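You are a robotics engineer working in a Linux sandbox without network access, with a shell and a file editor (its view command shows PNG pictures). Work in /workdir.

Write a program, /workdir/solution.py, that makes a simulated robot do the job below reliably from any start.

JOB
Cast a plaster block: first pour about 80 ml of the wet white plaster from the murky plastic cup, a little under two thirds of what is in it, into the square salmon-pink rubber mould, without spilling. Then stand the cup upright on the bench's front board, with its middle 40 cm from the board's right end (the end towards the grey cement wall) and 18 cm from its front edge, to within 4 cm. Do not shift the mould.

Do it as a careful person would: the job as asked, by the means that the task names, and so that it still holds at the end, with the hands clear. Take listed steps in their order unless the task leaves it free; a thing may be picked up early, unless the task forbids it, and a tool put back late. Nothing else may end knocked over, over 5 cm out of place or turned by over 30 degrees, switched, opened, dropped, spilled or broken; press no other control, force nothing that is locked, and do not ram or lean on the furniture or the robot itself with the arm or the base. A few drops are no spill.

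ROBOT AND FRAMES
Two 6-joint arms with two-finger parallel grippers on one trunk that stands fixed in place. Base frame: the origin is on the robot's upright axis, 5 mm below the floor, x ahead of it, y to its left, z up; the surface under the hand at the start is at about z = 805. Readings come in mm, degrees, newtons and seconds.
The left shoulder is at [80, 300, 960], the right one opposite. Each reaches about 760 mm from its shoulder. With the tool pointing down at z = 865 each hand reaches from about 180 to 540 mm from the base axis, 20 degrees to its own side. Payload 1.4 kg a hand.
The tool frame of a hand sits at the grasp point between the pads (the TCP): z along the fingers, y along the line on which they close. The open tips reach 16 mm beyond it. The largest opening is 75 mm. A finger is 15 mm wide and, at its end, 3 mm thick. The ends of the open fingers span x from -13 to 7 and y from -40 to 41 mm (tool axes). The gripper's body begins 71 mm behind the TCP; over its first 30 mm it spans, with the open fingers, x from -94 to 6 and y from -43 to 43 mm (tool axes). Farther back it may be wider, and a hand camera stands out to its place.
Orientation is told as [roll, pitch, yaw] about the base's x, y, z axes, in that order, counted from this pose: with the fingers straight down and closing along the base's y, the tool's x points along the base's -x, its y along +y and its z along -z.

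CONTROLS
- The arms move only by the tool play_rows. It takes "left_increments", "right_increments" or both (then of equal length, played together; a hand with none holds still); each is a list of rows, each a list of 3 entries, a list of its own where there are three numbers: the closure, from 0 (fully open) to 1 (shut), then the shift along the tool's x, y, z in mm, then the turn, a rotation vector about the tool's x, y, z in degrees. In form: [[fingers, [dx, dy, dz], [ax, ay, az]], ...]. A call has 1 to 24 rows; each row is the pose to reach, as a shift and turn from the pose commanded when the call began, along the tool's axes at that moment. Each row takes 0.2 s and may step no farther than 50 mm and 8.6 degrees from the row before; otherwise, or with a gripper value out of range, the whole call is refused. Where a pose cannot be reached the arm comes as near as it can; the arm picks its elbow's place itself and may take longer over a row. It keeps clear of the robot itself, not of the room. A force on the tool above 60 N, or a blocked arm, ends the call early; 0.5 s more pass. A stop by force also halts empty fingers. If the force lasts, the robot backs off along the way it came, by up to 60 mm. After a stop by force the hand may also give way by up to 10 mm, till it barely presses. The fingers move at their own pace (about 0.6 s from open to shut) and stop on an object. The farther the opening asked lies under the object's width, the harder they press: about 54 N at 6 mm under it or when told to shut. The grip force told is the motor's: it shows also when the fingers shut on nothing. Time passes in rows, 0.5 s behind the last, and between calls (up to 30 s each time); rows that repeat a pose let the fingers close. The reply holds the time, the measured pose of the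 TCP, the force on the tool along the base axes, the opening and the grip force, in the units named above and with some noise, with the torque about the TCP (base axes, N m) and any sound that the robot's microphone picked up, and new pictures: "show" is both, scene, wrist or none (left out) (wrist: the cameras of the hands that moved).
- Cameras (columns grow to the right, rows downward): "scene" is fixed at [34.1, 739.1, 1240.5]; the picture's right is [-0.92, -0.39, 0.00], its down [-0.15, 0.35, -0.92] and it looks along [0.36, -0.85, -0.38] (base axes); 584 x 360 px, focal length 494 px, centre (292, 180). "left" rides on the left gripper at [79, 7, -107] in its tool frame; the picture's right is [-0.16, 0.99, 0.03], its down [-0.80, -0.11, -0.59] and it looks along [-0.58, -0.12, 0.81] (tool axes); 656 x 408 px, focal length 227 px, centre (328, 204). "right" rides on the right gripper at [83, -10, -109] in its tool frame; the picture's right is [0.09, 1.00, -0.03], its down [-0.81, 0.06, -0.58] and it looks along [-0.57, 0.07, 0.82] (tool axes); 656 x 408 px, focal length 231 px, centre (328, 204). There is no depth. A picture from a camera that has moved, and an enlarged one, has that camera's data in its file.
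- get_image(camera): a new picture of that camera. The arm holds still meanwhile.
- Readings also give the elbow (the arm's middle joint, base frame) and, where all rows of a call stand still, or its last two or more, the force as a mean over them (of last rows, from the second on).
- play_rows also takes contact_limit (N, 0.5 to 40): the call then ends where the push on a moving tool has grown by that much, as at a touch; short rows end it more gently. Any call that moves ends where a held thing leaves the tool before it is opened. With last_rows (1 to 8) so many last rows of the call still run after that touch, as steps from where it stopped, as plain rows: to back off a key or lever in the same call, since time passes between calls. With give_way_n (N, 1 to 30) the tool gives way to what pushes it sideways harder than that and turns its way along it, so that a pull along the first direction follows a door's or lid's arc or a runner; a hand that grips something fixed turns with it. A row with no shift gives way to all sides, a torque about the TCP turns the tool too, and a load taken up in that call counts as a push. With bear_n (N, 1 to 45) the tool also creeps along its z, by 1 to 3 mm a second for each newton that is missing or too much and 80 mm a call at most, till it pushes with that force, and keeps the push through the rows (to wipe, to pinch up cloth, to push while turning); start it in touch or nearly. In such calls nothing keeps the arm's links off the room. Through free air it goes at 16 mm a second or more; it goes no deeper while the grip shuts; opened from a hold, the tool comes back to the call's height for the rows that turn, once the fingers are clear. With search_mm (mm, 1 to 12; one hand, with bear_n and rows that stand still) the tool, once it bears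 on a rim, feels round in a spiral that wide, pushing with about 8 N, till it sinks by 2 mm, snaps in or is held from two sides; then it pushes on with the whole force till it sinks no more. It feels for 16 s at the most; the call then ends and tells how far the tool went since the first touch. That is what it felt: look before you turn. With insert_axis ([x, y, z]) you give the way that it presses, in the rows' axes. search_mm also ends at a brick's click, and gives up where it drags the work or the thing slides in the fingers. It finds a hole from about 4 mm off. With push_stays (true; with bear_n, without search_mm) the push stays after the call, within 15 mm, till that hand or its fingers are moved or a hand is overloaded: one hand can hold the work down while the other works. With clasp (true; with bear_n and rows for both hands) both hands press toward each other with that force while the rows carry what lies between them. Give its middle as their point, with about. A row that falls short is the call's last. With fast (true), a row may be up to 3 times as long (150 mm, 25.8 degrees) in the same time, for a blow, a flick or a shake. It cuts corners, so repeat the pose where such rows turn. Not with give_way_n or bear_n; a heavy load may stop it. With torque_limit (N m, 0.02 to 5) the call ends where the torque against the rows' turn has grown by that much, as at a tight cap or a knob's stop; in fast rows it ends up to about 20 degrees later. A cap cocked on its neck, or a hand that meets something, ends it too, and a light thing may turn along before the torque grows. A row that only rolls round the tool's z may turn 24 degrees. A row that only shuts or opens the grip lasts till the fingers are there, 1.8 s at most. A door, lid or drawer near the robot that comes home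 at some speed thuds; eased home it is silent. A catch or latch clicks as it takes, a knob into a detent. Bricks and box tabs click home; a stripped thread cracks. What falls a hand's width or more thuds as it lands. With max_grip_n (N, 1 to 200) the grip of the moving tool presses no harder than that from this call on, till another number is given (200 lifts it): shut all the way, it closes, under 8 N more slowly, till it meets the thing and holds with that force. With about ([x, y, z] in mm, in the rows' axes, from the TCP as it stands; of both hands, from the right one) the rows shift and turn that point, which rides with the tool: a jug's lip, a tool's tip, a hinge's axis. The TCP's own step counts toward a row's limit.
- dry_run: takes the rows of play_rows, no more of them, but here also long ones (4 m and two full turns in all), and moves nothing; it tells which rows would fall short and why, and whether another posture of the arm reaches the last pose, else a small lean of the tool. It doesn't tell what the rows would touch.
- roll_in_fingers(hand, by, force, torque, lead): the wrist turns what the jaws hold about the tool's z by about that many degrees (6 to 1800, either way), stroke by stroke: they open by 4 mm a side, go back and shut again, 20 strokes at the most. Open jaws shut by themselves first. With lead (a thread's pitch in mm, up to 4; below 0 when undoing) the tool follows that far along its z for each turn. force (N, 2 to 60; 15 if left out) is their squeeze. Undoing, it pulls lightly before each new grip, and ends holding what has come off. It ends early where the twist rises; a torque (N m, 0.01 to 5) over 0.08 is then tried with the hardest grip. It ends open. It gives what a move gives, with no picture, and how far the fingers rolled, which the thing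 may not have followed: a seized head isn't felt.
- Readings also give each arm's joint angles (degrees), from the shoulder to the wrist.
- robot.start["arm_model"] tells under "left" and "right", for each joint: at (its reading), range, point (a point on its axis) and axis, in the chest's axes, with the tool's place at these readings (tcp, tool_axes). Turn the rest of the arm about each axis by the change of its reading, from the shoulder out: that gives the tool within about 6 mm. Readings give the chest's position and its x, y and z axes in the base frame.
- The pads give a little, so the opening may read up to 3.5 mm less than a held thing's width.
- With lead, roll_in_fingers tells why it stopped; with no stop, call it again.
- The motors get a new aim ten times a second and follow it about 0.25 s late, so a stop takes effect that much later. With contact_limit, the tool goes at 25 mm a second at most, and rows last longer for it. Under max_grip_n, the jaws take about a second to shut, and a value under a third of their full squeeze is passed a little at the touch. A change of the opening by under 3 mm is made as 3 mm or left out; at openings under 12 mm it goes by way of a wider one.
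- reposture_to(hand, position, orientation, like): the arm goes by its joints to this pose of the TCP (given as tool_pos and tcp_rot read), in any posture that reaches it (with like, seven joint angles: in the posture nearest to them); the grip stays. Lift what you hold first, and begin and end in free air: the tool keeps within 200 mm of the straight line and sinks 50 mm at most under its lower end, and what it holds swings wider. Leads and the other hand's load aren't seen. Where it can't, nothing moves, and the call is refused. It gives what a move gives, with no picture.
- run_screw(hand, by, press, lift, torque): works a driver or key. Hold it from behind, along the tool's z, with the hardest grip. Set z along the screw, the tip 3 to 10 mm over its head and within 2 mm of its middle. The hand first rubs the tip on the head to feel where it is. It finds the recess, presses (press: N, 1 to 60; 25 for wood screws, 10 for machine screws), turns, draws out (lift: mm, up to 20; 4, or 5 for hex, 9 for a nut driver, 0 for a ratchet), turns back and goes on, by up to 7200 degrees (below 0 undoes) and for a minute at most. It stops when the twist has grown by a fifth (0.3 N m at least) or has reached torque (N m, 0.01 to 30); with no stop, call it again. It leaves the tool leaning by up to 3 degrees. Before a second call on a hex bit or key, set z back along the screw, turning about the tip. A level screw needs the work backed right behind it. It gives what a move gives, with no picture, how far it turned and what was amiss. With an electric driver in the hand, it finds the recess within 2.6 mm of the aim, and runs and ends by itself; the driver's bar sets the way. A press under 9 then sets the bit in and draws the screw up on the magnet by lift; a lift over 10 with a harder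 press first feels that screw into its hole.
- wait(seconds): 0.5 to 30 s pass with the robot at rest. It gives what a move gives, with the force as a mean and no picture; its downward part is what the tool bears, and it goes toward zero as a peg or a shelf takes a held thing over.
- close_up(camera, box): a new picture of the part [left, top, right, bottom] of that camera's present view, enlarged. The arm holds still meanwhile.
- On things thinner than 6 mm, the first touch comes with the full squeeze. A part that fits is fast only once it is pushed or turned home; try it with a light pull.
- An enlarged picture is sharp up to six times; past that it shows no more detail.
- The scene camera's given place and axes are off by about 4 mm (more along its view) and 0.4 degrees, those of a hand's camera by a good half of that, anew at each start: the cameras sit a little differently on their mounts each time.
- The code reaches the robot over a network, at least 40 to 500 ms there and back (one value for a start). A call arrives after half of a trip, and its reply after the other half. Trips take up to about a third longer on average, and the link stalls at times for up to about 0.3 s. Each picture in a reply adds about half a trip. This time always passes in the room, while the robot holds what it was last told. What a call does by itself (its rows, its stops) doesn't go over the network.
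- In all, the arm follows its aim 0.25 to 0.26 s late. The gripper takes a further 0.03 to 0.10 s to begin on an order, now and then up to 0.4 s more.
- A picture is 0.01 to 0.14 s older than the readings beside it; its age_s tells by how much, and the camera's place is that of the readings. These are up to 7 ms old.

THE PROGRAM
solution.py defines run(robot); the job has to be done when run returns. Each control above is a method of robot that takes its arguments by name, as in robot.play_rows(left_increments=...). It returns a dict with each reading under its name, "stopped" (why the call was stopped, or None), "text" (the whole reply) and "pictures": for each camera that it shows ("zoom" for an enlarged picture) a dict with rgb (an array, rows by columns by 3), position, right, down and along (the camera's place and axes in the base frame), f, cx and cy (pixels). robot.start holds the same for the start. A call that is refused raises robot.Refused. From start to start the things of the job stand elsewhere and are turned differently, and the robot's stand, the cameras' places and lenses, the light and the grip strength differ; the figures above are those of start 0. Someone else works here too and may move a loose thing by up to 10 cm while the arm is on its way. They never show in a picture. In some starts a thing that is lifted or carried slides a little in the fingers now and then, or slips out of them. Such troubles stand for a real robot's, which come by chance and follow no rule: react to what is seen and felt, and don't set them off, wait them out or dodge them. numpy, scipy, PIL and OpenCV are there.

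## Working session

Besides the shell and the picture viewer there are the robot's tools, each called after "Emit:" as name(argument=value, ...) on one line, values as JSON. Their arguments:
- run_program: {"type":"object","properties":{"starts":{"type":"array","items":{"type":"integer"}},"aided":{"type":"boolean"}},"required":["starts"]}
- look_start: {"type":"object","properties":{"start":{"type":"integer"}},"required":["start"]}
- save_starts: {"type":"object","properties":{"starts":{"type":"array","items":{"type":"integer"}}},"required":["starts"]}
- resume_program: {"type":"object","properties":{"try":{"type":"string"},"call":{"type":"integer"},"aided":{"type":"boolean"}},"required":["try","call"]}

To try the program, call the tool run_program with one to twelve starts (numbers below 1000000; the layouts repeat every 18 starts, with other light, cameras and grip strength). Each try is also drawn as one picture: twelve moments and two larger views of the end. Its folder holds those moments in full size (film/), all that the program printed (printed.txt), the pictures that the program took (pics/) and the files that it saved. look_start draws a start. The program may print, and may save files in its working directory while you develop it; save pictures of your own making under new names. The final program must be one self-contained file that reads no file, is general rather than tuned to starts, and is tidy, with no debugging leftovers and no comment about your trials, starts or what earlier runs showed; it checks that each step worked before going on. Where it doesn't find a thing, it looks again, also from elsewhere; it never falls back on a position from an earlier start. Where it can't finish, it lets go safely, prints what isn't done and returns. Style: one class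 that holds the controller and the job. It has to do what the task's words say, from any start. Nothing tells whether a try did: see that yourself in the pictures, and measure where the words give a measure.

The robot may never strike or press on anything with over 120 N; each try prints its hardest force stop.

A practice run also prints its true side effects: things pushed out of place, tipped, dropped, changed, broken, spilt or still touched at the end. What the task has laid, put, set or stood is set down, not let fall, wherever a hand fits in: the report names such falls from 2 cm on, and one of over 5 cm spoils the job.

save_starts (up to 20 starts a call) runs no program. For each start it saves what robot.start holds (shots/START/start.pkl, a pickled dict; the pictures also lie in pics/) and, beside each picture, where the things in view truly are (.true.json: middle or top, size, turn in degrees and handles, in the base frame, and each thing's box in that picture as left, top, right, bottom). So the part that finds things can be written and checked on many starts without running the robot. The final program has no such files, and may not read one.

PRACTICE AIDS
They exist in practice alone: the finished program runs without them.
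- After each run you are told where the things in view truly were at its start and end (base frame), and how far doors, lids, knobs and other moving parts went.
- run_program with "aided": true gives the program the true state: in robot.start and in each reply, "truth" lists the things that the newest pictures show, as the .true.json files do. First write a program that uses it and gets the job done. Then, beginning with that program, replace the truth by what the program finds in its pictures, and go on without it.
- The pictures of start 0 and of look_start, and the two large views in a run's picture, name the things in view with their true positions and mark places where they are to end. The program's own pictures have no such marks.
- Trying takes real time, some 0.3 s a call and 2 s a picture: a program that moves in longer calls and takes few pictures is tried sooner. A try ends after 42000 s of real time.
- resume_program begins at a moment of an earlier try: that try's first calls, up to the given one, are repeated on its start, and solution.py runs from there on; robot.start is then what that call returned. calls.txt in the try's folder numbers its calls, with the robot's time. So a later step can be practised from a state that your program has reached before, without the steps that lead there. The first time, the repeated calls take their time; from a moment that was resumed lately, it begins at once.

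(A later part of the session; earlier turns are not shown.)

Emit:
run_program(starts=[0,1,2,3,4,5,6,7,8,9,10,11], aided=true)

```text
start 0: the program ran to its end; ended at 25 s after 23 calls; force stops 0; side effects: none; picture: runs/007_start0/film.png
truly, at the start (base frame, mm): murky plastic cup middle [398.0, 25.0, 847.0], turned 69.0 degrees; square block mould middle [434.0, 204.0, 819.0], turned 58.0 degrees; right of the front board top [433.0, -204.0, 805.0], turned -86.0 degrees; front cornice mould middle [587.0, 463.0, 821.0], turned -86.0 degrees; back cornice mould middle [746.0, 474.0, 821.0], turned -86.0 degrees
truly, at the end (base frame, mm): murky plastic cup middle [398.0, 25.0, 847.0], turned 69.0 degrees; square block mould middle [434.0, 204.0, 819.0], turned 58.0 degrees; right of the front board top [433.0, -204.0, 805.0], turned -86.0 degrees
t 1.5 left cmd [376.2 297.1 985. ] err [ 0.  -0.3 -4.8] [ 0.   0.8 -0.1] F [-0.1, -1.1, -1.2] gap 75.0 0.1 q [0.4, 20.4, 0.0, 80.5, 80.0, 89.5, -0.3] None
t 3.0 left cmd [370. 190. 995.] err [-1.4  0.7  0. ] [-0.6  0.  -0.5] F [-6.4, 3.0, -2.9] gap 75.0 0.1 q [17.0, 21.8, 0.0, 75.1, 82.9, 89.4, 16.6] None
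t 4.6 right cmd [ 377.8 -299.8  985. ] err [-0.7  0.1 -6.5] [-0.   0.9 -0. ] F [1.7, 0.1, -2.2] gap 75.0 0.0 q [0.3, 20.4, 0.0, 80.9, 79.4, 90.4, -0.2] None
t 5.7 right cmd [ 370. -300.  995.] err [-0.6  0.  -5.9] [-0.3  0.7  0.3] F [-4.1, 1.1, -3.2] gap 75.0 0.0 q [0.2, 18.8, 0.0, 80.7, 81.2, 90.3, -0.1] None
t 9.6 right cmd [ 419.1 -435.   915. ] err [-2.3  0.7  2.3] [-0.4  0.3 -0.3] F [-8.6, 3.1, -2.1] gap 75.0 0.1 q [-18.4, 35.1, 0.0, 72.8, 72.2, 90.5, -18.1] None
t 12.8 right cmd [ 388.9 -146.4  945. ] err [-0.7 -0.2  1. ] [ 0.2 -0.4  0. ] F [-3.2, -1.1, 0.2] gap 75.0 0.0 q [22.4, 29.2, 0.0, 75.5, 74.9, 90.0, 22.4] None
t 15.7 right cmd [ 330. -380.  995.] err [ 0.2 -0.9 -4.6] [-0.2  1.  -0.3] F [-2.4, 2.0, -3.6] gap 75.0 0.0 q [-14.3, 12.4, 0.0, 88.7, 79.9, 90.4, -14.0] None
t 17.1 left cmd [434. 204. 954.] err [-4.2 -1.6  1.8] [-0.1  0.1  0.3] F [-8.5, 1.6, -2.8] gap 75.0 0.1 q [14.7, 36.1, 0.0, 62.5, 81.5, 89.9, 0.6] None
t 20.2 left cmd [339.8  72.3 948. ] err [ 0.1  0.6 -0.5] [0.1 0.6 0. ] F [1.8, 0.4, 1.0] gap 75.0 0.1 q [38.9, -13.1, 0.0, 137.4, 3.2, 89.6, 0.1] None
t 21.2 left cmd [339.8  72.3 923. ] err [-0.1 -0.   3.3] [-0.2  0.2  0. ] F [0.2, 1.0, 2.2] gap 75.0 0.1 q [39.0, -11.0, 0.0, 141.4, -3.5, 89.7, 0.1] None
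t 23.7 left cmd [355.3  59.7 863. ] err [ 0.4 -1.   4.2] [-0.2  0.2  0. ] F [-0.2, 0.5, 1.8] gap 75.0 0.1 q [39.1, 3.5, 0.0, 144.7, -21.3, 89.8, 0.2] None

start 1: the program ran to its end; ended at 20 s after 22 calls; force stops 0; side effects: none; picture: runs/007_start1/film.png
truly, at the start (base frame, mm): murky plastic cup middle [445.0, -17.0, 837.0], turned 49.0 degrees; square block mould middle [424.0, 237.0, 809.0], turned -46.0 degrees; right of the front board top [476.0, -211.0, 795.0], turned -89.0 degrees
truly, at the end (base frame, mm): murky plastic cup middle [445.0, -17.0, 837.0], turned 49.0 degrees; square block mould middle [424.0, 237.0, 809.0], turned -46.0 degrees; right of the front board top [476.0, -211.0, 795.0], turned -89.0 degrees
t 1.6 left cmd [370. 190. 995.] err [-3.2  0.7 -0.8] [-0.1  0.4  0. ] F [-5.5, 0.5, -0.5] gap 75.0 0.1 q [17.2, 21.9, 0.0, 75.2, 83.2, 89.8, 17.2] None
t 3.0 right cmd [ 375.7 -303.5  985. ] err [-2.9  0.7 -2.9] [0.  0.8 0. ] F [-2.8, -0.3, -3.7] gap 75.0 0.1 q [-0.3, 19.7, 0.0, 81.1, 80.2, 90.4, -0.3] None
t 3.9 right cmd [ 370. -300.  995.] err [-0.9 -1.  -1.8] [-0.2  0.3  0.1] F [4.4, 0.2, 0.4] gap 75.0 0.0 q [0.0, 18.4, 0.0, 80.2, 81.7, 90.2, -0.2] None
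t 6.8 right cmd [ 450. -441.  905.] err [-0.2  0.4  2.5] [-0.5 -0.2 -0.3] F [-6.5, 2.3, 0.2] gap 75.0 0.1 q [-17.8, 43.7, 0.0, 60.6, 75.3, 90.4, -17.6] None
t 9.6 right cmd [ 435.  -151.2  935. ] err [-3.4 -0.1  0.7] [ 0.2 -0.3  0.2] F [-9.9, -3.7, -2.7] gap 75.0 0.1 q [19.7, 39.5, 0.0, 61.4, 78.7, 89.9, 19.4] None
t 12.3 right cmd [ 330. -380.  995.] err [ 2.3 -3.1 -0.7] [-0.3  0.4 -0.3] F [0.2, 0.7, -0.2] gap 75.0 0.1 q [-14.6, 12.4, 0.0, 87.7, 80.2, 90.4, -14.3] None
t 13.6 left cmd [424. 237. 944.] err [-1.4 -0.3  2. ] [0.1 0.4 0.2] F [-7.1, 0.3, -2.9] gap 75.0 0.1 q [9.8, 32.5, 0.0, 70.5, 77.4, 90.0, 0.3] None
t 16.6 left cmd [387.1  30.7 938. ] err [-0.3 -1.3 -1.6] [-0.   0.9  0.2] F [5.5, -2.1, 1.4] gap 75.0 0.1 q [39.4, 2.6, 0.0, 125.9, -0.8, 89.7, 0.6] None
t 17.4 left cmd [387.1  30.7 913. ] err [ 0.8 -1.3  5.3] [-0.5  0.   0.1] F [-0.2, -0.9, 2.8] gap 75.0 0.1 q [39.4, 4.4, 0.0, 129.3, -7.0, 89.7, 0.3] None
t 19.7 left cmd [402.5  18.  853. ] err [-0.5 -1.   3. ] [-0.5  0.1  0. ] F [-0.7, 1.3, 2.5] gap 75.0 0.1 q [39.5, 17.3, 0.0, 131.1, -21.5, 89.8, 0.4] None

start 2: the program ran to its end; ended at 23 s after 23 calls; force stops 0; side effects: none; picture: runs/007_start2/film.png
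truly, at the start (base frame, mm): murky plastic cup middle [422.0, -48.0, 840.0], turned -61.0 degrees; square block mould middle [492.0, 201.0, 811.0], turned -101.0 degrees; right of the front board top [413.0, -250.0, 797.0], turned -96.0 degrees; front cornice mould middle [681.0, 379.0, 813.0], turned -96.0 degrees
truly, at the end (base frame, mm): murky plastic cup middle [422.0, -48.0, 840.0], turned -61.0 degrees; square block mould middle [492.0, 201.0, 811.0], turned -101.0 degrees; right of the front board top [413.0, -250.0, 797.0], turned -96.0 degrees
t 1.4 left cmd [375.6 297.7 985. ] err [-1.4  0.  -5.8] [-0.1  1.   0. ] F [-4.5, -1.2, -3.8] gap 75.0 0.1 q [0.3, 20.2, 0.0, 81.0, 79.9, 89.6, -0.2] None
t 2.9 left cmd [370. 190. 995.] err [-0.7  0.6  0.1] [-0.6 -0.2 -0.2] F [-4.4, 1.9, -2.3] gap 75.0 0.0 q [17.0, 21.8, 0.0, 75.0, 82.8, 89.4, 16.8] None
t 4.4 right cmd [ 373.6 -302.8  985. ] err [-1.6 -0.8 -4.9] [ 0.   1.  -0.2] F [-1.8, 0.7, -3.8] gap 75.0 0.1 q [-0.4, 20.1, 0.0, 81.1, 80.4, 90.3, -0.3] None
t 5.3 right cmd [ 370. -300.  995.] err [-0.5 -1.7 -5.8] [-0.3  0.9  0. ] F [5.4, -0.5, -0.7] gap 75.0 0.0 q [-0.1, 19.0, 0.0, 80.4, 81.5, 90.3, -0.1] None
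t 8.8 right cmd [ 359.2 -475.1  907. ] err [-3.9 -0.7  2. ] [-0.6  0.5 -0.3] F [-5.0, 2.4, -0.4] gap 75.0 0.1 q [-27.1, 26.0, 0.0, 88.9, 65.3, 90.7, -26.8] None
t 11.8 right cmd [ 379.5 -185.7  937. ] err [-1.3 -1.5  2.1] [ 0.2 -0.2  0.1] F [-7.5, -2.6, -2.7] gap 75.0 0.1 q [17.3, 23.9, 0.0, 84.8, 71.1, 89.9, 17.1] None
t 14.2 right cmd [ 330. -380.  995.] err [-0.4 -0.9 -4.8] [-0.2  0.9 -0.3] F [-2.6, 1.4, -3.0] gap 75.0 0.1 q [-14.3, 12.1, 0.0, 89.0, 79.7, 90.4, -13.9] None
t 15.7 left cmd [492. 201. 946.] err [-35.3  -3.   14.4] [-0.3 -0.4  3.4] F [-9.9, 2.2, -3.3] gap 75.0 0.1 q [13.9, 44.4, 0.0, 47.3, 87.8, 89.9, 4.4] None
t 18.9 left cmd [367.9   4.  940. ] err [-20.3 -10.2  10.5] [-0.2  0.3  3.3] F [2.6, -2.5, 2.2] gap 75.0 0.0 q [48.8, 0.3, 0.0, 125.1, 2.0, 96.3, 5.3] None
t 19.8 left cmd [367.9   4.  915. ] err [-20.2 -11.3  17.7] [-1.  -0.4  3.3] F [-0.2, -0.3, 3.8] gap 75.0 0.0 q [48.9, 1.8, 0.0, 128.8, -4.3, 96.5, 5.3] None
t 22.0 left cmd [382.3  -9.9 855. ] err [-21.  -11.1  15.9] [-0.6 -0.3  3.4] F [-1.9, 1.3, 3.4] gap 75.0 0.0 q [48.8, 14.1, 0.0, 131.0, -18.4, 96.5, 5.2] None

start 3: the program ran to its end; ended at 28 s after 23 calls; force stops 0; side effects: none; picture: runs/007_start3/film.png
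truly, at the start (base frame, mm): murky plastic cup middle [362.0, 24.0, 840.0], turned 12.0 degrees; square block mould middle [493.0, 315.0, 812.0], turned -96.0 degrees; right of the front board top [413.0, -226.0, 798.0], turned -93.0 degrees; front cornice mould middle [648.0, 417.0, 814.0], turned -93.0 degrees; back cornice mould middle [807.0, 409.0, 814.0], turned -93.0 degrees
truly, at the end (base frame, mm): murky plastic cup middle [362.0, 24.0, 840.0], turned 12.0 degrees; square block mould middle [493.0, 315.0, 812.0], turned -96.0 degrees; right of the front board top [413.0, -226.0, 798.0], turned -93.0 degrees
t 1.5 left cmd [373.4 300.6 985. ] err [-1.8  0.4 -5.2] [-0.   0.9  0. ] F [-2.3, -0.1, -3.0] gap 74.9 0.0 q [-0.4, 20.3, 0.0, 81.0, 80.6, 89.6, -0.3] None
t 3.2 left cmd [370. 190. 995.] err [-0.4  0.3  1.7] [-0.5 -0.1 -0.3] F [-5.9, 2.6, -3.1] gap 74.9 0.1 q [17.1, 22.1, 0.0, 74.4, 83.3, 89.6, 16.8] None
t 4.8 right cmd [ 376.2 -299.8  985. ] err [-1.5 -0.5 -4. ] [-0.   0.9 -0.1] F [-2.9, 0.0, -3.5] gap 74.9 0.3 q [0.1, 20.2, 0.0, 80.7, 80.1, 90.4, -0.3] None
t 5.9 right cmd [ 370. -300.  995.] err [-0.9 -0.5 -4.8] [-0.1  0.9  0.3] F [3.5, 0.2, -0.7] gap 74.9 0.1 q [0.0, 18.9, 0.0, 80.4, 81.6, 90.1, -0.3] None
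t 10.6 right cmd [ 371.  -453.6  908. ] err [-2.6  0.4  0.6] [-0.3  0.4  0. ] F [-1.4, 1.6, 0.4] gap 74.9 0.1 q [-23.3, 26.5, 0.0, 88.2, 65.6, 90.5, -23.3] None
t 13.9 right cmd [ 376.2 -163.5  938. ] err [-1.  -0.3  1. ] [ 0.4 -0.2  0.2] F [-8.0, -4.0, -2.9] gap 74.9 0.0 q [20.6, 25.0, 0.0, 83.3, 71.4, 89.7, 20.4] None
t 16.8 right cmd [ 330. -380.  995.] err [-0.6 -0.7 -3. ] [-0.1  0.9 -0.1] F [-3.2, 2.5, -3.1] gap 74.9 0.0 q [-14.3, 12.1, 0.0, 88.6, 80.1, 90.3, -14.2] None
t 19.1 left cmd [493. 315. 947.] err [-18.3 -17.1   8.7] [-0.1 -0.5 -0.1] F [-7.9, -0.5, -2.8] gap 74.9 0.1 q [0.1, 46.0, 0.0, 45.7, 87.9, 89.9, 2.0] None
t 22.9 left cmd [306.6  74.6 941. ] err [-17.8 -14.4   4.2] [ 0.3 -0.  -0.5] F [3.0, -4.3, 1.2] gap 74.9 0.0 q [48.2, -20.3, 0.0, 143.1, 4.5, 94.4, 3.0] None
t 24.0 left cmd [306.6  74.6 916. ] err [-18.  -14.9   6.8] [-0.1 -0.4 -0.4] F [0.6, -0.3, 2.8] gap 74.9 0.0 q [48.3, -18.0, 0.0, 147.5, -2.7, 94.5, 3.1] None
t 26.8 left cmd [321.4  61.1 856. ] err [-19.8 -15.7   7.9] [-0.3 -0.4 -0.2] F [-1.5, -0.5, 3.4] gap 74.9 0.0 q [48.2, -2.4, 0.0, 152.1, -23.0, 94.6, 3.3] None

start 4: the program ran to its end; ended at 19 s after 23 calls; force stops 0; side effects: none; picture: runs/007_start4/film.png
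truly, at the start (base frame, mm): murky plastic cup middle [424.0, -27.0, 852.0], turned 77.0 degrees; square block mould middle [478.0, 215.0, 823.0], turned -16.0 degrees; right of the front board top [409.0, -291.0, 809.0], turned -96.0 degrees; front cornice mould middle [678.0, 338.0, 825.0], turned -96.0 degrees; back cornice mould middle [837.0, 321.0, 825.0], turned -96.0 degrees
truly, at the end (base frame, mm): murky plastic cup middle [424.0, -27.0, 852.0], turned 77.0 degrees; square block mould middle [478.0, 215.0, 823.0], turned -16.0 degrees; right of the front board top [409.0, -291.0, 809.0], turned -96.0 degrees
t 1.4 left cmd [377.8 301.8 985. ] err [-1.  -0.6 -5.3] [ 0.   0.9 -0. ] F [-2.6, 1.2, -4.2] gap 75.0 0.1 q [0.0, 20.3, 0.0, 80.7, 79.6, 90.4, -0.1] None
t 2.7 left cmd [370. 190. 995.] err [-1.6 -0.1  1.8] [-0.1 -0.5 -0.3] F [-1.4, 1.1, -0.7] gap 75.0 0.1 q [17.4, 21.5, 0.0, 75.0, 82.9, 90.1, 17.1] None
t 4.1 right cmd [ 377.6 -301.   985. ] err [-3.1  1.4 -6.5] [0.  1.  0.1] F [-0.5, -0.9, -3.5] gap 75.0 0.0 q [-0.1, 19.9, 0.0, 81.6, 79.3, 89.6, -0.2] None
t 4.8 right cmd [ 370. -300.  995.] err [-2.   2.1 -5.3] [0.2 0.8 0.1] F [1.3, -0.3, -2.0] gap 75.0 0.1 q [0.3, 18.5, 0.0, 80.9, 81.4, 89.8, 0.2] None
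t 7.4 right cmd [ 355.2 -516.1  919. ] err [-2.7  1.   4.2] [-0.4  0.1 -0.1] F [-6.5, 5.4, -1.0] gap 75.0 0.0 q [-32.4, 29.1, 0.0, 80.9, 69.9, 90.4, -32.4] None
t 10.0 right cmd [ 375.5 -226.7  949. ] err [-2.   0.2  2.8] [ 0.5 -0.5  0.1] F [-4.2, -2.3, -1.1] gap 75.0 0.0 q [11.5, 20.1, 0.0, 87.2, 72.1, 89.6, 11.3] None
t 11.9 right cmd [ 330. -380.  995.] err [-0.1  2.7 -5.6] [ 0.1  0.9 -0.1] F [0.8, 0.2, -3.3] gap 75.0 0.2 q [-13.8, 12.0, 0.0, 89.3, 79.6, 90.1, -13.7] None
t 13.2 left cmd [478. 215. 958.] err [-24.1  -7.5   8.5] [-0.4 -0.9  2.6] F [-10.4, 1.1, -3.4] gap 75.0 0.2 q [12.8, 42.3, 0.0, 49.4, 87.3, 89.9, 3.8] None
t 16.1 left cmd [368.2  23.1 952. ] err [-15.2  -7.6   3.3] [0.1 0.6 2.6] F [4.2, -4.6, 0.2] gap 75.0 0.0 q [45.7, -2.5, 0.0, 126.4, 3.8, 95.0, 4.2] None
t 16.8 left cmd [368.2  23.1 927. ] err [-15.   -7.5  11.2] [-0.7 -0.3  2.7] F [-0.4, 1.2, 3.9] gap 75.0 0.1 q [45.7, -1.4, 0.0, 130.5, -2.6, 94.9, 4.1] None
t 18.6 left cmd [383.1   9.8 867. ] err [-16.5  -7.6  10.3] [-0.5 -0.2  2.5] F [-2.1, 0.3, 1.7] gap 75.0 0.1 q [45.7, 10.7, 0.0, 133.5, -17.5, 94.9, 3.9] None

start 5: the program ran to its end; ended at 26 s after 23 calls; force stops 0; side effects: none; picture: runs/007_start5/film.png
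truly, at the start (base frame, mm): murky plastic cup middle [473.0, 54.0, 844.0], turned 117.0 degrees; square block mould middle [389.0, 205.0, 816.0], turned 3.0 degrees; right of the front board top [467.0, -182.0, 802.0], turned -87.0 degrees; front cornice mould middle [636.0, 480.0, 818.0], turned -87.0 degrees; back cornice mould middle [796.0, 488.0, 818.0], turned -87.0 degrees
truly, at the end (base frame, mm): murky plastic cup middle [473.0, 54.0, 844.0], turned 117.0 degrees; square block mould middle [389.0, 205.0, 816.0], turned 3.0 degrees; right of the front board top [467.0, -182.0, 802.0], turned -87.0 degrees
t 1.5 left cmd [375.2 302.4 985. ] err [-2.3  0.7 -5.7] [0.  0.8 0.1] F [-0.9, -0.8, -2.6] gap 75.0 0.1 q [-0.3, 19.9, 0.0, 81.5, 79.8, 90.4, -0.3] None
t 3.1 left cmd [370. 190. 995.] err [-2.4  1.7  0.6] [-0.   0.  -0.3] F [-6.2, 2.3, -4.3] gap 75.0 0.0 q [17.2, 21.7, 0.0, 75.1, 83.2, 90.0, 16.8] None
t 4.7 right cmd [ 375.9 -299.6  985. ] err [-2.4 -0.2 -6.8] [-0.  1. -0.] F [-2.9, -0.3, -3.1] gap 75.0 0.0 q [0.3, 19.9, 0.0, 81.7, 79.5, 90.4, -0.3] None
t 5.7 right cmd [ 370. -300.  995.] err [ 0.1  0.2 -6.6] [-0.2  0.8  0.5] F [-1.9, 0.5, -4.0] gap 75.0 0.1 q [0.2, 18.9, 0.0, 80.7, 81.2, 90.2, -0.3] None
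t 9.8 right cmd [ 449.1 -412.8  912. ] err [-2.7  2.4  3.7] [-0.4  0.2  0. ] F [-7.6, 1.9, -1.8] gap 75.0 0.1 q [-14.2, 40.8, 0.0, 63.9, 75.5, 90.5, -14.2] None
t 13.1 right cmd [ 423.9 -123.7  942. ] err [-1.1 -1.5  3.8] [ 0.2 -0.3  0.4] F [-8.7, -4.3, -4.2] gap 75.0 0.2 q [23.3, 40.1, 0.0, 58.1, 81.4, 89.9, 22.9] None
t 16.3 right cmd [ 330. -380.  995.] err [ 0.   0.8 -3.9] [-0.4  0.4 -0.1] F [2.0, -0.1, -1.2] gap 75.0 0.0 q [-13.9, 11.6, 0.0, 89.4, 79.3, 90.5, -13.8] None
t 17.6 left cmd [389. 205. 951.] err [-1.5 -1.2  4.7] [-0.2 -0.7  0.1] F [1.1, -1.4, 2.5] gap 75.0 0.0 q [16.3, 24.7, 0.0, 79.8, 74.8, 90.0, 0.3] None
t 20.9 left cmd [408.6  92.4 945. ] err [-0.2 -0.1 -2.1] [-0.2  0.8  0.1] F [3.4, -1.5, 2.6] gap 75.0 0.0 q [30.6, -2.1, 0.0, 129.1, 0.6, 89.5, 0.4] None
t 22.0 left cmd [408.6  92.4 920. ] err [-0.3  0.   4.2] [-0.5 -0.   0.1] F [0.2, 0.4, 2.7] gap 75.0 0.1 q [30.7, -0.5, 0.0, 132.9, -5.7, 89.8, 0.4] None
t 24.6 left cmd [425.7  82.1 860. ] err [ 0.7 -0.8  3.6] [-0.4 -0.1  0.3] F [0.8, 0.2, 2.3] gap 75.0 0.0 q [30.8, 12.8, 0.0, 134.9, -20.9, 90.1, 0.4] None

start 6: the program ran to its end; ended at 26 s after 23 calls; force stops 0; side effects: none; picture: runs/007_start6/film.png
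truly, at the start (base frame, mm): murky plastic cup middle [473.0, 148.0, 851.0], turned -170.0 degrees; square block mould middle [323.0, 284.0, 822.0], turned 78.0 degrees; right of the front board top [437.0, -166.0, 808.0], turned -84.0 degrees; front cornice mould middle [566.0, 506.0, 824.0], turned -84.0 degrees; back cornice mould middle [725.0, 523.0, 824.0], turned -84.0 degrees
truly, at the end (base frame, mm): murky plastic cup middle [473.0, 148.0, 851.0], turned -170.0 degrees; square block mould middle [323.0, 284.0, 822.0], turned 78.0 degrees; right of the front board top [437.0, -166.0, 808.0], turned -84.0 degrees; front cornice mould middle [566.0, 506.0, 824.0], turned -84.0 degrees
t 1.5 left cmd [375.7 299.2 985. ] err [-3.1 -0.8 -4.6] [ 0.   1.  -0.2] F [0.3, 1.3, -3.1] gap 75.1 0.1 q [0.5, 19.9, 0.0, 81.2, 80.1, 90.2, -0.3] None
t 3.1 left cmd [370. 190. 995.] err [-2.8  0.   2.5] [-0.2 -0.2 -0.3] F [-8.4, 4.7, -5.7] gap 75.1 0.0 q [17.4, 21.5, 0.0, 74.9, 83.4, 89.9, 17.1] None
t 4.7 right cmd [ 377.4 -304.4  985. ] err [-1.2 -2.6 -6. ] [ 0.  1. -0.] F [-0.9, 1.2, -3.7] gap 75.1 0.2 q [-0.8, 20.3, 0.0, 81.0, 79.5, 90.5, -0.8] None
t 5.8 right cmd [ 370. -300.  995.] err [-0.7 -4.1 -5.7] [-0.1  0.8  0.1] F [-0.7, -0.3, -1.6] gap 75.1 0.0 q [-0.6, 18.8, 0.0, 80.5, 81.4, 90.1, -0.7] None
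t 9.8 right cmd [ 431.2 -397.4  918. ] err [-1.9  1.2 -0.1] [-0.3  0.1 -0.1] F [-8.6, 3.7, -1.6] gap 75.1 0.0 q [-13.0, 35.3, 0.0, 72.4, 72.3, 90.4, -12.9] None
t 13.0 right cmd [ 390.9 -110.   948. ] err [-1.4  1.2  2.5] [ 0.5 -0.3  0.1] F [-6.9, -5.2, -2.5] gap 75.1 0.0 q [27.0, 33.5, 0.0, 67.8, 78.2, 89.7, 26.9] None
t 16.4 right cmd [ 330. -380.  995.] err [-3.3 -0.3 -3.1] [-0.1  1.  -0.1] F [0.6, 0.6, -2.5] gap 75.1 0.1 q [-14.3, 11.6, 0.0, 89.3, 80.0, 90.4, -14.2] None
t 18.1 left cmd [323. 284. 957.] err [ 0.6 -3.6 -2.3] [0.1 0.4 0.3] F [6.3, -1.0, 2.0] gap 75.1 0.1 q [4.2, 8.6, 0.0, 101.2, 70.6, 90.1, 0.9] None
t 21.3 left cmd [402.6 173.9 951. ] err [-0.4 -1.3  0.6] [-0.3  0.7  0.2] F [3.4, -0.3, 1.8] gap 75.1 0.0 q [20.3, -12.2, 0.0, 135.7, 4.1, 90.0, 0.6] None
t 22.4 left cmd [402.6 173.9 926. ] err [ 0.5 -1.2  3.5] [-0.4  0.1  0.1] F [0.1, -0.3, 1.7] gap 75.1 0.1 q [20.3, -10.1, 0.0, 139.9, -2.8, 90.0, 0.5] None
t 25.0 left cmd [421.4 167.  866. ] err [ 1.  -0.3  2.9] [-0.3 -0.   0.2] F [-0.8, -1.3, 1.9] gap 75.1 0.1 q [20.2, 4.1, 0.0, 143.6, -20.7, 90.0, 0.3] None

start 7: the program ran to its end; ended at 27 s after 23 calls; force stops 0; side effects: none; picture: runs/007_start7/film.png
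truly, at the start (base frame, mm): murky plastic cup middle [415.0, -101.0, 838.0], turned -157.0 degrees; square block mould middle [464.0, 239.0, 809.0], turned -175.0 degrees; right of the front board top [462.0, -279.0, 795.0], turned -90.0 degrees; front cornice mould middle [662.0, 376.0, 811.0], turned -90.0 degrees; back cornice mould middle [822.0, 376.0, 811.0], turned -90.0 degrees
truly, at the end (base frame, mm): murky plastic cup middle [415.0, -101.0, 838.0], turned -157.0 degrees; square block mould middle [464.0, 239.0, 809.0], turned -175.0 degrees; right of the front board top [462.0, -279.0, 795.0], turned -90.0 degrees
t 1.5 left cmd [377.9 300.7 985. ] err [-0.7 -0.2 -6.2] [0.  0.9 0. ] F [-3.6, 0.3, -3.9] gap 75.0 0.0 q [-0.3, 20.2, 0.0, 81.0, 79.3, 89.6, -0.2] None
t 3.1 left cmd [370. 190. 995.] err [0.1 0.3 1.1] [-0.5 -0.5 -0.3] F [-4.9, 2.4, -3.1] gap 75.0 0.1 q [17.1, 21.7, 0.0, 74.9, 82.7, 89.6, 16.8] None
t 4.8 right cmd [ 376.6 -303.4  985. ] err [-0.5  0.  -5.3] [ 0.   0.9 -0.1] F [-1.9, 1.2, -2.8] gap 75.0 0.0 q [-0.3, 20.3, 0.0, 80.8, 79.8, 90.4, -0.3] None
t 5.8 right cmd [ 370. -300.  995.] err [ 0.  -1.5 -4.5] [-0.1  0.8  0. ] F [-0.3, -0.6, -1.9] gap 75.0 0.0 q [-0.2, 19.0, 0.0, 80.1, 81.7, 90.1, -0.2] None
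t 10.7 right cmd [ 432.  -508.5  905. ] err [-0.9  0.   3.1] [-0.5 -0.2 -0.1] F [-9.7, 5.7, -1.7] gap 75.0 0.1 q [-26.5, 46.3, 0.0, 56.1, 77.2, 90.4, -26.4] None
t 14.0 right cmd [ 422.  -218.5  935. ] err [-0.3 -1.1  0.5] [ 0.1 -0.2  0.3] F [-6.7, -1.2, -2.2] gap 75.0 0.0 q [11.2, 32.2, 0.0, 73.4, 74.2, 90.0, 11.0] None
t 16.7 right cmd [ 330. -380.  995.] err [ 2.8 -1.2 -1.8] [-0.2  0.1 -0.2] F [4.7, 0.3, 1.4] gap 75.0 0.0 q [-14.3, 12.1, 0.0, 88.2, 79.7, 90.2, -14.1] None
t 18.4 left cmd [464. 239. 944.] err [ 8.6 -3.1  2.4] [-0.5 -2.6  0.1] F [-12.3, 1.3, -3.9] gap 75.0 0.1 q [8.8, 43.4, 0.0, 52.0, 82.0, 90.0, 0.3] None
t 21.9 left cmd [365.3 -44.8 938. ] err [-0.9 -0.6 -1.4] [0.  0.6 0.3] F [1.1, 0.0, 1.1] gap 75.0 0.1 q [48.6, 10.0, 0.0, 117.7, -0.3, 90.0, 0.6] None
t 22.9 left cmd [365.3 -44.8 913. ] err [-1.  -1.7  6.2] [-0.7 -0.1  0.2] F [1.1, -0.7, 2.1] gap 75.0 0.0 q [48.7, 11.6, 0.0, 120.9, -6.1, 90.0, 0.6] None
t 25.7 left cmd [378.5 -59.8 853. ] err [-1.5  0.5  2.8] [-0.4  0.2  0.2] F [-1.1, 1.4, 1.1] gap 75.0 0.0 q [48.5, 23.3, 0.0, 122.0, -18.4, 90.0, 0.5] None

start 8: the program ran to its end; ended at 18 s after 21 calls; force stops 0; side effects: none; picture: runs/007_start8/film.png
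truly, at the start (base frame, mm): murky plastic cup middle [505.0, -52.0, 836.0], turned -128.0 degrees; square block mould middle [534.0, 203.0, 808.0], turned -106.0 degrees; right of the front board top [471.0, -277.0, 794.0], turned -94.0 degrees
truly, at the end (base frame, mm): murky plastic cup middle [505.0, -52.0, 836.0], turned -128.0 degrees; square block mould middle [534.0, 203.0, 808.0], turned -106.0 degrees; right of the front board top [471.0, -277.0, 794.0], turned -94.0 degrees
t 1.6 left cmd [370. 190. 995.] err [-3.4  0.   1. ] [ 0.  -0.   0.1] F [-5.6, 1.3, -2.5] gap 75.0 0.1 q [17.4, 21.6, 0.0, 75.2, 83.2, 90.0, 17.5] None
t 3.8 right cmd [ 370. -300.  995.] err [-2.9 -0.1  0.4] [-0.4  0.2 -0.2] F [-6.8, 0.8, -3.7] gap 75.0 0.1 q [0.1, 17.8, 0.0, 80.5, 81.9, 90.4, 0.3] None
t 6.5 right cmd [ 425.1 -503.8  904. ] err [-1.1  0.4  3.6] [-0.6  0.1 -0.2] F [-10.6, 4.6, -2.8] gap 75.0 0.0 q [-26.3, 43.9, 0.0, 60.3, 75.6, 90.5, -26.1] None
t 9.3 right cmd [ 435.3 -213.9  934. ] err [-0.4 -0.2  2.7] [ 0.2 -0.3  0.1] F [-6.3, -1.7, -1.9] gap 75.0 0.1 q [11.5, 35.7, 0.0, 67.5, 76.5, 89.8, 11.5] None
t 11.4 right cmd [ 330. -380.  995.] err [ 3.3 -0.4 -1.8] [-0.3  0.  -0.1] F [0.4, 0.5, 0.6] gap 75.0 0.0 q [-14.1, 12.1, 0.0, 88.1, 79.7, 90.3, -13.9] None
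t 12.6 left cmd [534. 203. 943.] err [-91.4  -7.1  31.4] [-0.2 -0.6  6.4] F [-12.1, 1.6, -3.8] gap 75.0 0.2 q [14.2, 40.3, 0.0, 51.2, 87.9, 90.0, 9.1] None
t 15.3 left cmd [446.2  -5.5 937. ] err [-65.7 -14.3  23.7] [0.4 0.2 6.8] F [3.9, -4.4, 1.4] gap 75.0 0.0 q [49.0, 7.4, 0.0, 114.6, 6.8, 103.8, 10.7] None
t 16.1 left cmd [446.2  -5.5 912. ] err [-65.3 -15.3  33.6] [-0.7 -0.6  6.7] F [0.9, 0.1, 3.3] gap 75.0 0.0 q [49.0, 8.2, 0.0, 118.3, 0.9, 103.8, 10.7] None
t 17.9 left cmd [461.9 -17.9 852. ] err [-66.2 -15.   32.2] [-0.5 -0.6  6.7] F [-2.6, 1.2, 2.0] gap 75.0 0.0 q [48.6, 18.7, 0.0, 120.8, -12.0, 103.6, 10.3] None

start 9: the program ran to its end; ended at 24 s after 22 calls; force stops 0; side effects: none; picture: runs/007_start9/film.png
truly, at the start (base frame, mm): murky plastic cup middle [464.0, 72.0, 840.0], turned 66.0 degrees; square block mould middle [456.0, 324.0, 811.0], turned 10.0 degrees; right of the front board top [461.0, -196.0, 797.0], turned -88.0 degrees
truly, at the end (base frame, mm): murky plastic cup middle [464.0, 72.0, 840.0], turned 66.0 degrees; square block mould middle [456.0, 324.0, 811.0], turned 10.0 degrees; right of the front board top [461.0, -196.0, 797.0], turned -88.0 degrees; front cornice mould middle [635.0, 465.0, 813.0], turned -88.0 degrees
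t 1.9 left cmd [370. 190. 995.] err [-1.9 -0.4  1.2] [ 0.1 -0.3  0. ] F [-6.3, 1.2, -1.6] gap 75.0 0.0 q [17.5, 21.8, 0.0, 74.8, 83.2, 90.1, 17.5] None
t 3.4 right cmd [ 376.8 -302.9  985. ] err [-1.3 -0.9 -4.9] [ 0.   0.8 -0.1] F [-2.4, 0.2, -3.1] gap 75.0 0.1 q [-0.4, 20.3, 0.0, 80.8, 79.9, 90.4, -0.3] None
t 4.4 right cmd [ 370. -300.  995.] err [-0.4 -1.8 -5.6] [-0.1  0.6  0.1] F [4.1, 0.1, -0.2] gap 75.0 0.1 q [-0.2, 18.7, 0.0, 80.7, 81.3, 90.1, -0.3] None
t 8.3 right cmd [ 439.  -426.4  907. ] err [-4.3  0.5  1.6] [-0.3  0.2 -0.3] F [-9.1, 3.4, -1.1] gap 75.0 0.0 q [-16.6, 39.0, 0.0, 68.5, 72.6, 90.4, -16.4] None
t 11.5 right cmd [ 418.9 -136.9  937. ] err [0.1 0.4 0.8] [ 0.6 -0.3  0.2] F [-8.7, -3.8, -3.6] gap 75.0 0.1 q [21.9, 37.4, 0.0, 64.3, 77.7, 89.6, 21.7] None
t 14.4 right cmd [ 330. -380.  995.] err [ 1.7 -1.5 -3.3] [-0.2  0.5 -0.4] F [0.1, 1.9, -0.8] gap 75.0 0.0 q [-14.4, 12.3, 0.0, 88.4, 79.8, 90.3, -14.0] None
t 16.4 left cmd [456. 324. 946.] err [-1.5 -1.2  1.8] [ 0.1 -0.3  0.1] F [-9.3, 0.0, -2.9] gap 75.0 0.1 q [-3.3, 39.1, 0.0, 59.3, 81.3, 90.1, 0.3] None
t 19.7 left cmd [398.7 108.9 940. ] err [ 1.7 -0.6 -0.4] [0.  0.6 0.2] F [3.3, -2.4, 1.3] gap 75.0 0.0 q [29.3, -5.2, 0.0, 132.8, -0.1, 89.9, 0.2] None
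t 20.7 left cmd [398.7 108.9 915. ] err [ 2.7 -1.7  6.1] [-0.6 -0.4  0.1] F [1.6, -1.0, 2.0] gap 75.0 0.0 q [29.4, -3.2, 0.0, 136.5, -6.9, 89.9, 0.3] None
t 23.2 left cmd [416.1  99.  855. ] err [ 1.7 -0.1  4.8] [-0.4 -0.3  0.2] F [0.8, -0.8, 3.9] gap 75.0 0.0 q [29.3, 10.5, 0.0, 139.2, -23.2, 89.9, 0.2] None

start 10: the program ran to its end; ended at 26 s after 23 calls; force stops 0; side effects: none; picture: runs/007_start10/film.png
truly, at the start (base frame, mm): murky plastic cup middle [404.0, 30.0, 850.0], turned 58.0 degrees; square block mould middle [346.0, 181.0, 822.0], turned -125.0 degrees; right of the front board top [403.0, -223.0, 808.0], turned -89.0 degrees; front cornice mould middle [592.0, 435.0, 824.0], turned -89.0 degrees; back cornice mould middle [752.0, 438.0, 824.0], turned -89.0 degrees
truly, at the end (base frame, mm): murky plastic cup middle [404.0, 30.0, 850.0], turned 58.0 degrees; square block mould middle [346.0, 181.0, 822.0], turned -125.0 degrees; right of the front board top [403.0, -223.0, 808.0], turned -89.0 degrees; front cornice mould middle [592.0, 435.0, 824.0], turned -89.0 degrees
t 1.5 left cmd [375.9 297.6 985. ] err [-1.1  1.3 -6.5] [ 0.   0.9 -0. ] F [-1.7, -0.7, -2.7] gap 75.1 0.2 q [0.1, 20.1, 0.0, 81.4, 79.5, 89.7, -0.4] None
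t 3.1 left cmd [370. 190. 995.] err [-1.2  1.2  0.5] [-0.4 -0.2 -0.1] F [-7.3, 2.6, -4.0] gap 75.1 0.0 q [17.0, 21.7, 0.0, 75.2, 82.8, 89.7, 16.9] None
t 4.7 right cmd [ 376.8 -299.5  985. ] err [-2.2  0.  -5. ] [-0.  1. -0.] F [0.1, 0.4, -2.3] gap 75.1 0.0 q [0.4, 20.1, 0.0, 81.0, 79.9, 90.4, -0.3] None
t 5.7 right cmd [ 370. -300.  995.] err [-1.3  0.6 -4.9] [-0.2  0.9  0.4] F [0.7, 0.4, -0.9] gap 75.1 0.0 q [0.3, 18.8, 0.0, 80.4, 81.7, 90.2, -0.1] None
t 10.0 right cmd [ 377. -453.  918.] err [-5.1 -0.   2.4] [-0.5  0.3 -0.2] F [-3.9, 3.7, -0.3] gap 75.1 0.1 q [-23.0, 26.6, 0.0, 85.3, 68.1, 90.6, -22.8] None
t 13.2 right cmd [ 362.  -163.2  948. ] err [-0.4  0.3  2. ] [ 0.3 -0.1  0.2] F [-5.5, -2.8, -1.9] gap 75.1 0.1 q [21.6, 22.1, 0.0, 85.0, 72.8, 89.7, 21.4] None
t 16.1 right cmd [ 330. -380.  995.] err [-0.9 -1.4 -2.2] [-0.3  0.6 -0.2] F [-1.0, 0.1, -0.9] gap 75.1 0.1 q [-14.4, 11.8, 0.0, 88.8, 79.9, 90.4, -14.2] None
t 17.7 left cmd [346. 181. 957.] err [ 2.9  0.9 -1.6] [0.  0.5 0.4] F [5.1, -1.3, 2.1] gap 75.1 0.1 q [22.2, 19.1, 0.0, 87.9, 73.5, 89.8, 0.0] None
t 20.9 left cmd [345.   76.3 951. ] err [ 1.9 -1.9 -0.3] [-0.   0.5  0.2] F [5.0, -2.7, 1.9] gap 75.1 0.1 q [38.0, -12.3, 0.0, 136.1, 3.6, 89.8, 0.4] None
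t 21.9 left cmd [345.   76.3 926. ] err [ 2.4 -1.2  4.2] [-0.4 -0.1  0.2] F [0.4, -0.4, 3.4] gap 75.1 0.1 q [38.0, -10.5, 0.0, 140.2, -3.0, 89.9, 0.3] None
t 24.6 left cmd [360.7  64.  866. ] err [ 0.5 -0.2  4.6] [-0.3 -0.   0.2] F [-1.0, -0.3, 3.5] gap 75.1 0.1 q [38.1, 3.0, 0.0, 144.3, -20.6, 90.0, 0.2] None

start 11: the program ran to its end; ended at 18 s after 22 calls; force stops 0; side effects: none; picture: runs/007_start11/film.png
truly, at the start (base frame, mm): murky plastic cup middle [420.0, 118.0, 837.0], turned -7.0 degrees; square block mould middle [419.0, 274.0, 808.0], turned 67.0 degrees; right of the front board top [445.0, -224.0, 794.0], turned -85.0 degrees; front cornice mould middle [594.0, 444.0, 810.0], turned -85.0 degrees
truly, at the end (base frame, mm): murky plastic cup middle [420.0, 118.0, 837.0], turned -7.0 degrees; square block mould middle [419.0, 274.0, 808.0], turned 67.0 degrees; right of the front board top [445.0, -224.0, 794.0], turned -85.0 degrees; front cornice mould middle [594.0, 444.0, 810.0], turned -85.0 degrees
t 1.6 left cmd [370. 190. 995.] err [-3.   1.6 -1.3] [-0.1  0.3  0.1] F [-7.7, 2.3, -3.6] gap 75.0 0.1 q [17.1, 21.8, 0.0, 75.5, 83.0, 89.8, 17.1] None
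t 2.9 right cmd [ 377.7 -299.4  985. ] err [ 0.4  0.7 -5.9] [-0.   0.9  0.1] F [-2.5, -0.7, -3.0] gap 75.0 0.0 q [0.4, 20.6, 0.0, 80.4, 79.6, 90.3, -0.3] None
t 3.7 right cmd [ 370. -300.  995.] err [ 1.5  0.3 -4.5] [-0.2  0.7  0.4] F [5.6, 0.1, 1.7] gap 75.0 0.1 q [0.2, 19.3, 0.0, 79.7, 81.7, 90.2, -0.3] None
t 6.2 right cmd [ 435.1 -455.2  904. ] err [-1.1  1.3  3.4] [-0.6 -0.2 -0.2] F [-8.2, 3.8, -2.1] gap 75.0 0.1 q [-20.0, 40.6, 0.0, 66.0, 73.0, 90.5, -19.8] None
t 8.9 right cmd [ 399.9 -167.2  934. ] err [ 1.3 -1.2  2. ] [ 0.2 -0.5  0.2] F [-7.5, -4.0, -2.7] gap 75.0 0.0 q [18.9, 30.2, 0.0, 76.1, 73.1, 90.0, 18.7] None
t 11.1 right cmd [ 330. -380.  995.] err [ 2.  -1.5 -3.5] [-0.2  0.9 -0.2] F [-0.1, -0.2, -1.4] gap 75.0 0.1 q [-14.3, 12.7, 0.0, 88.0, 80.2, 90.4, -14.1] None
t 12.5 left cmd [419. 274. 943.] err [-4.4  0.   0.7] [0.  0.3 0.4] F [-5.2, -0.7, -1.8] gap 75.0 0.1 q [4.2, 29.2, 0.0, 76.1, 75.0, 90.0, 0.4] None
t 15.2 left cmd [353.1 151.8 937. ] err [ 0.6  0.7 -0.3] [ 0.   0.4 -0.2] F [4.6, -1.7, 2.0] gap 75.0 0.0 q [26.4, -20.2, 0.0, 144.9, 2.7, 89.3, -0.2] None
t 15.9 left cmd [353.1 151.8 912. ] err [-0.4  0.1  1.1] [-0.1  0.1 -0.2] F [3.0, 0.6, 3.4] gap 75.0 0.0 q [26.6, -17.5, 0.0, 149.3, -4.6, 89.5, -0.2] None
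t 17.7 left cmd [370.9 142.8 852. ] err [ 2.2 -1.6  3.1] [-0.2 -0.  -0.2] F [-0.3, 0.1, 3.8] gap 75.0 0.2 q [26.8, -0.3, 0.0, 152.7, -25.5, 89.7, 0.0] None
```

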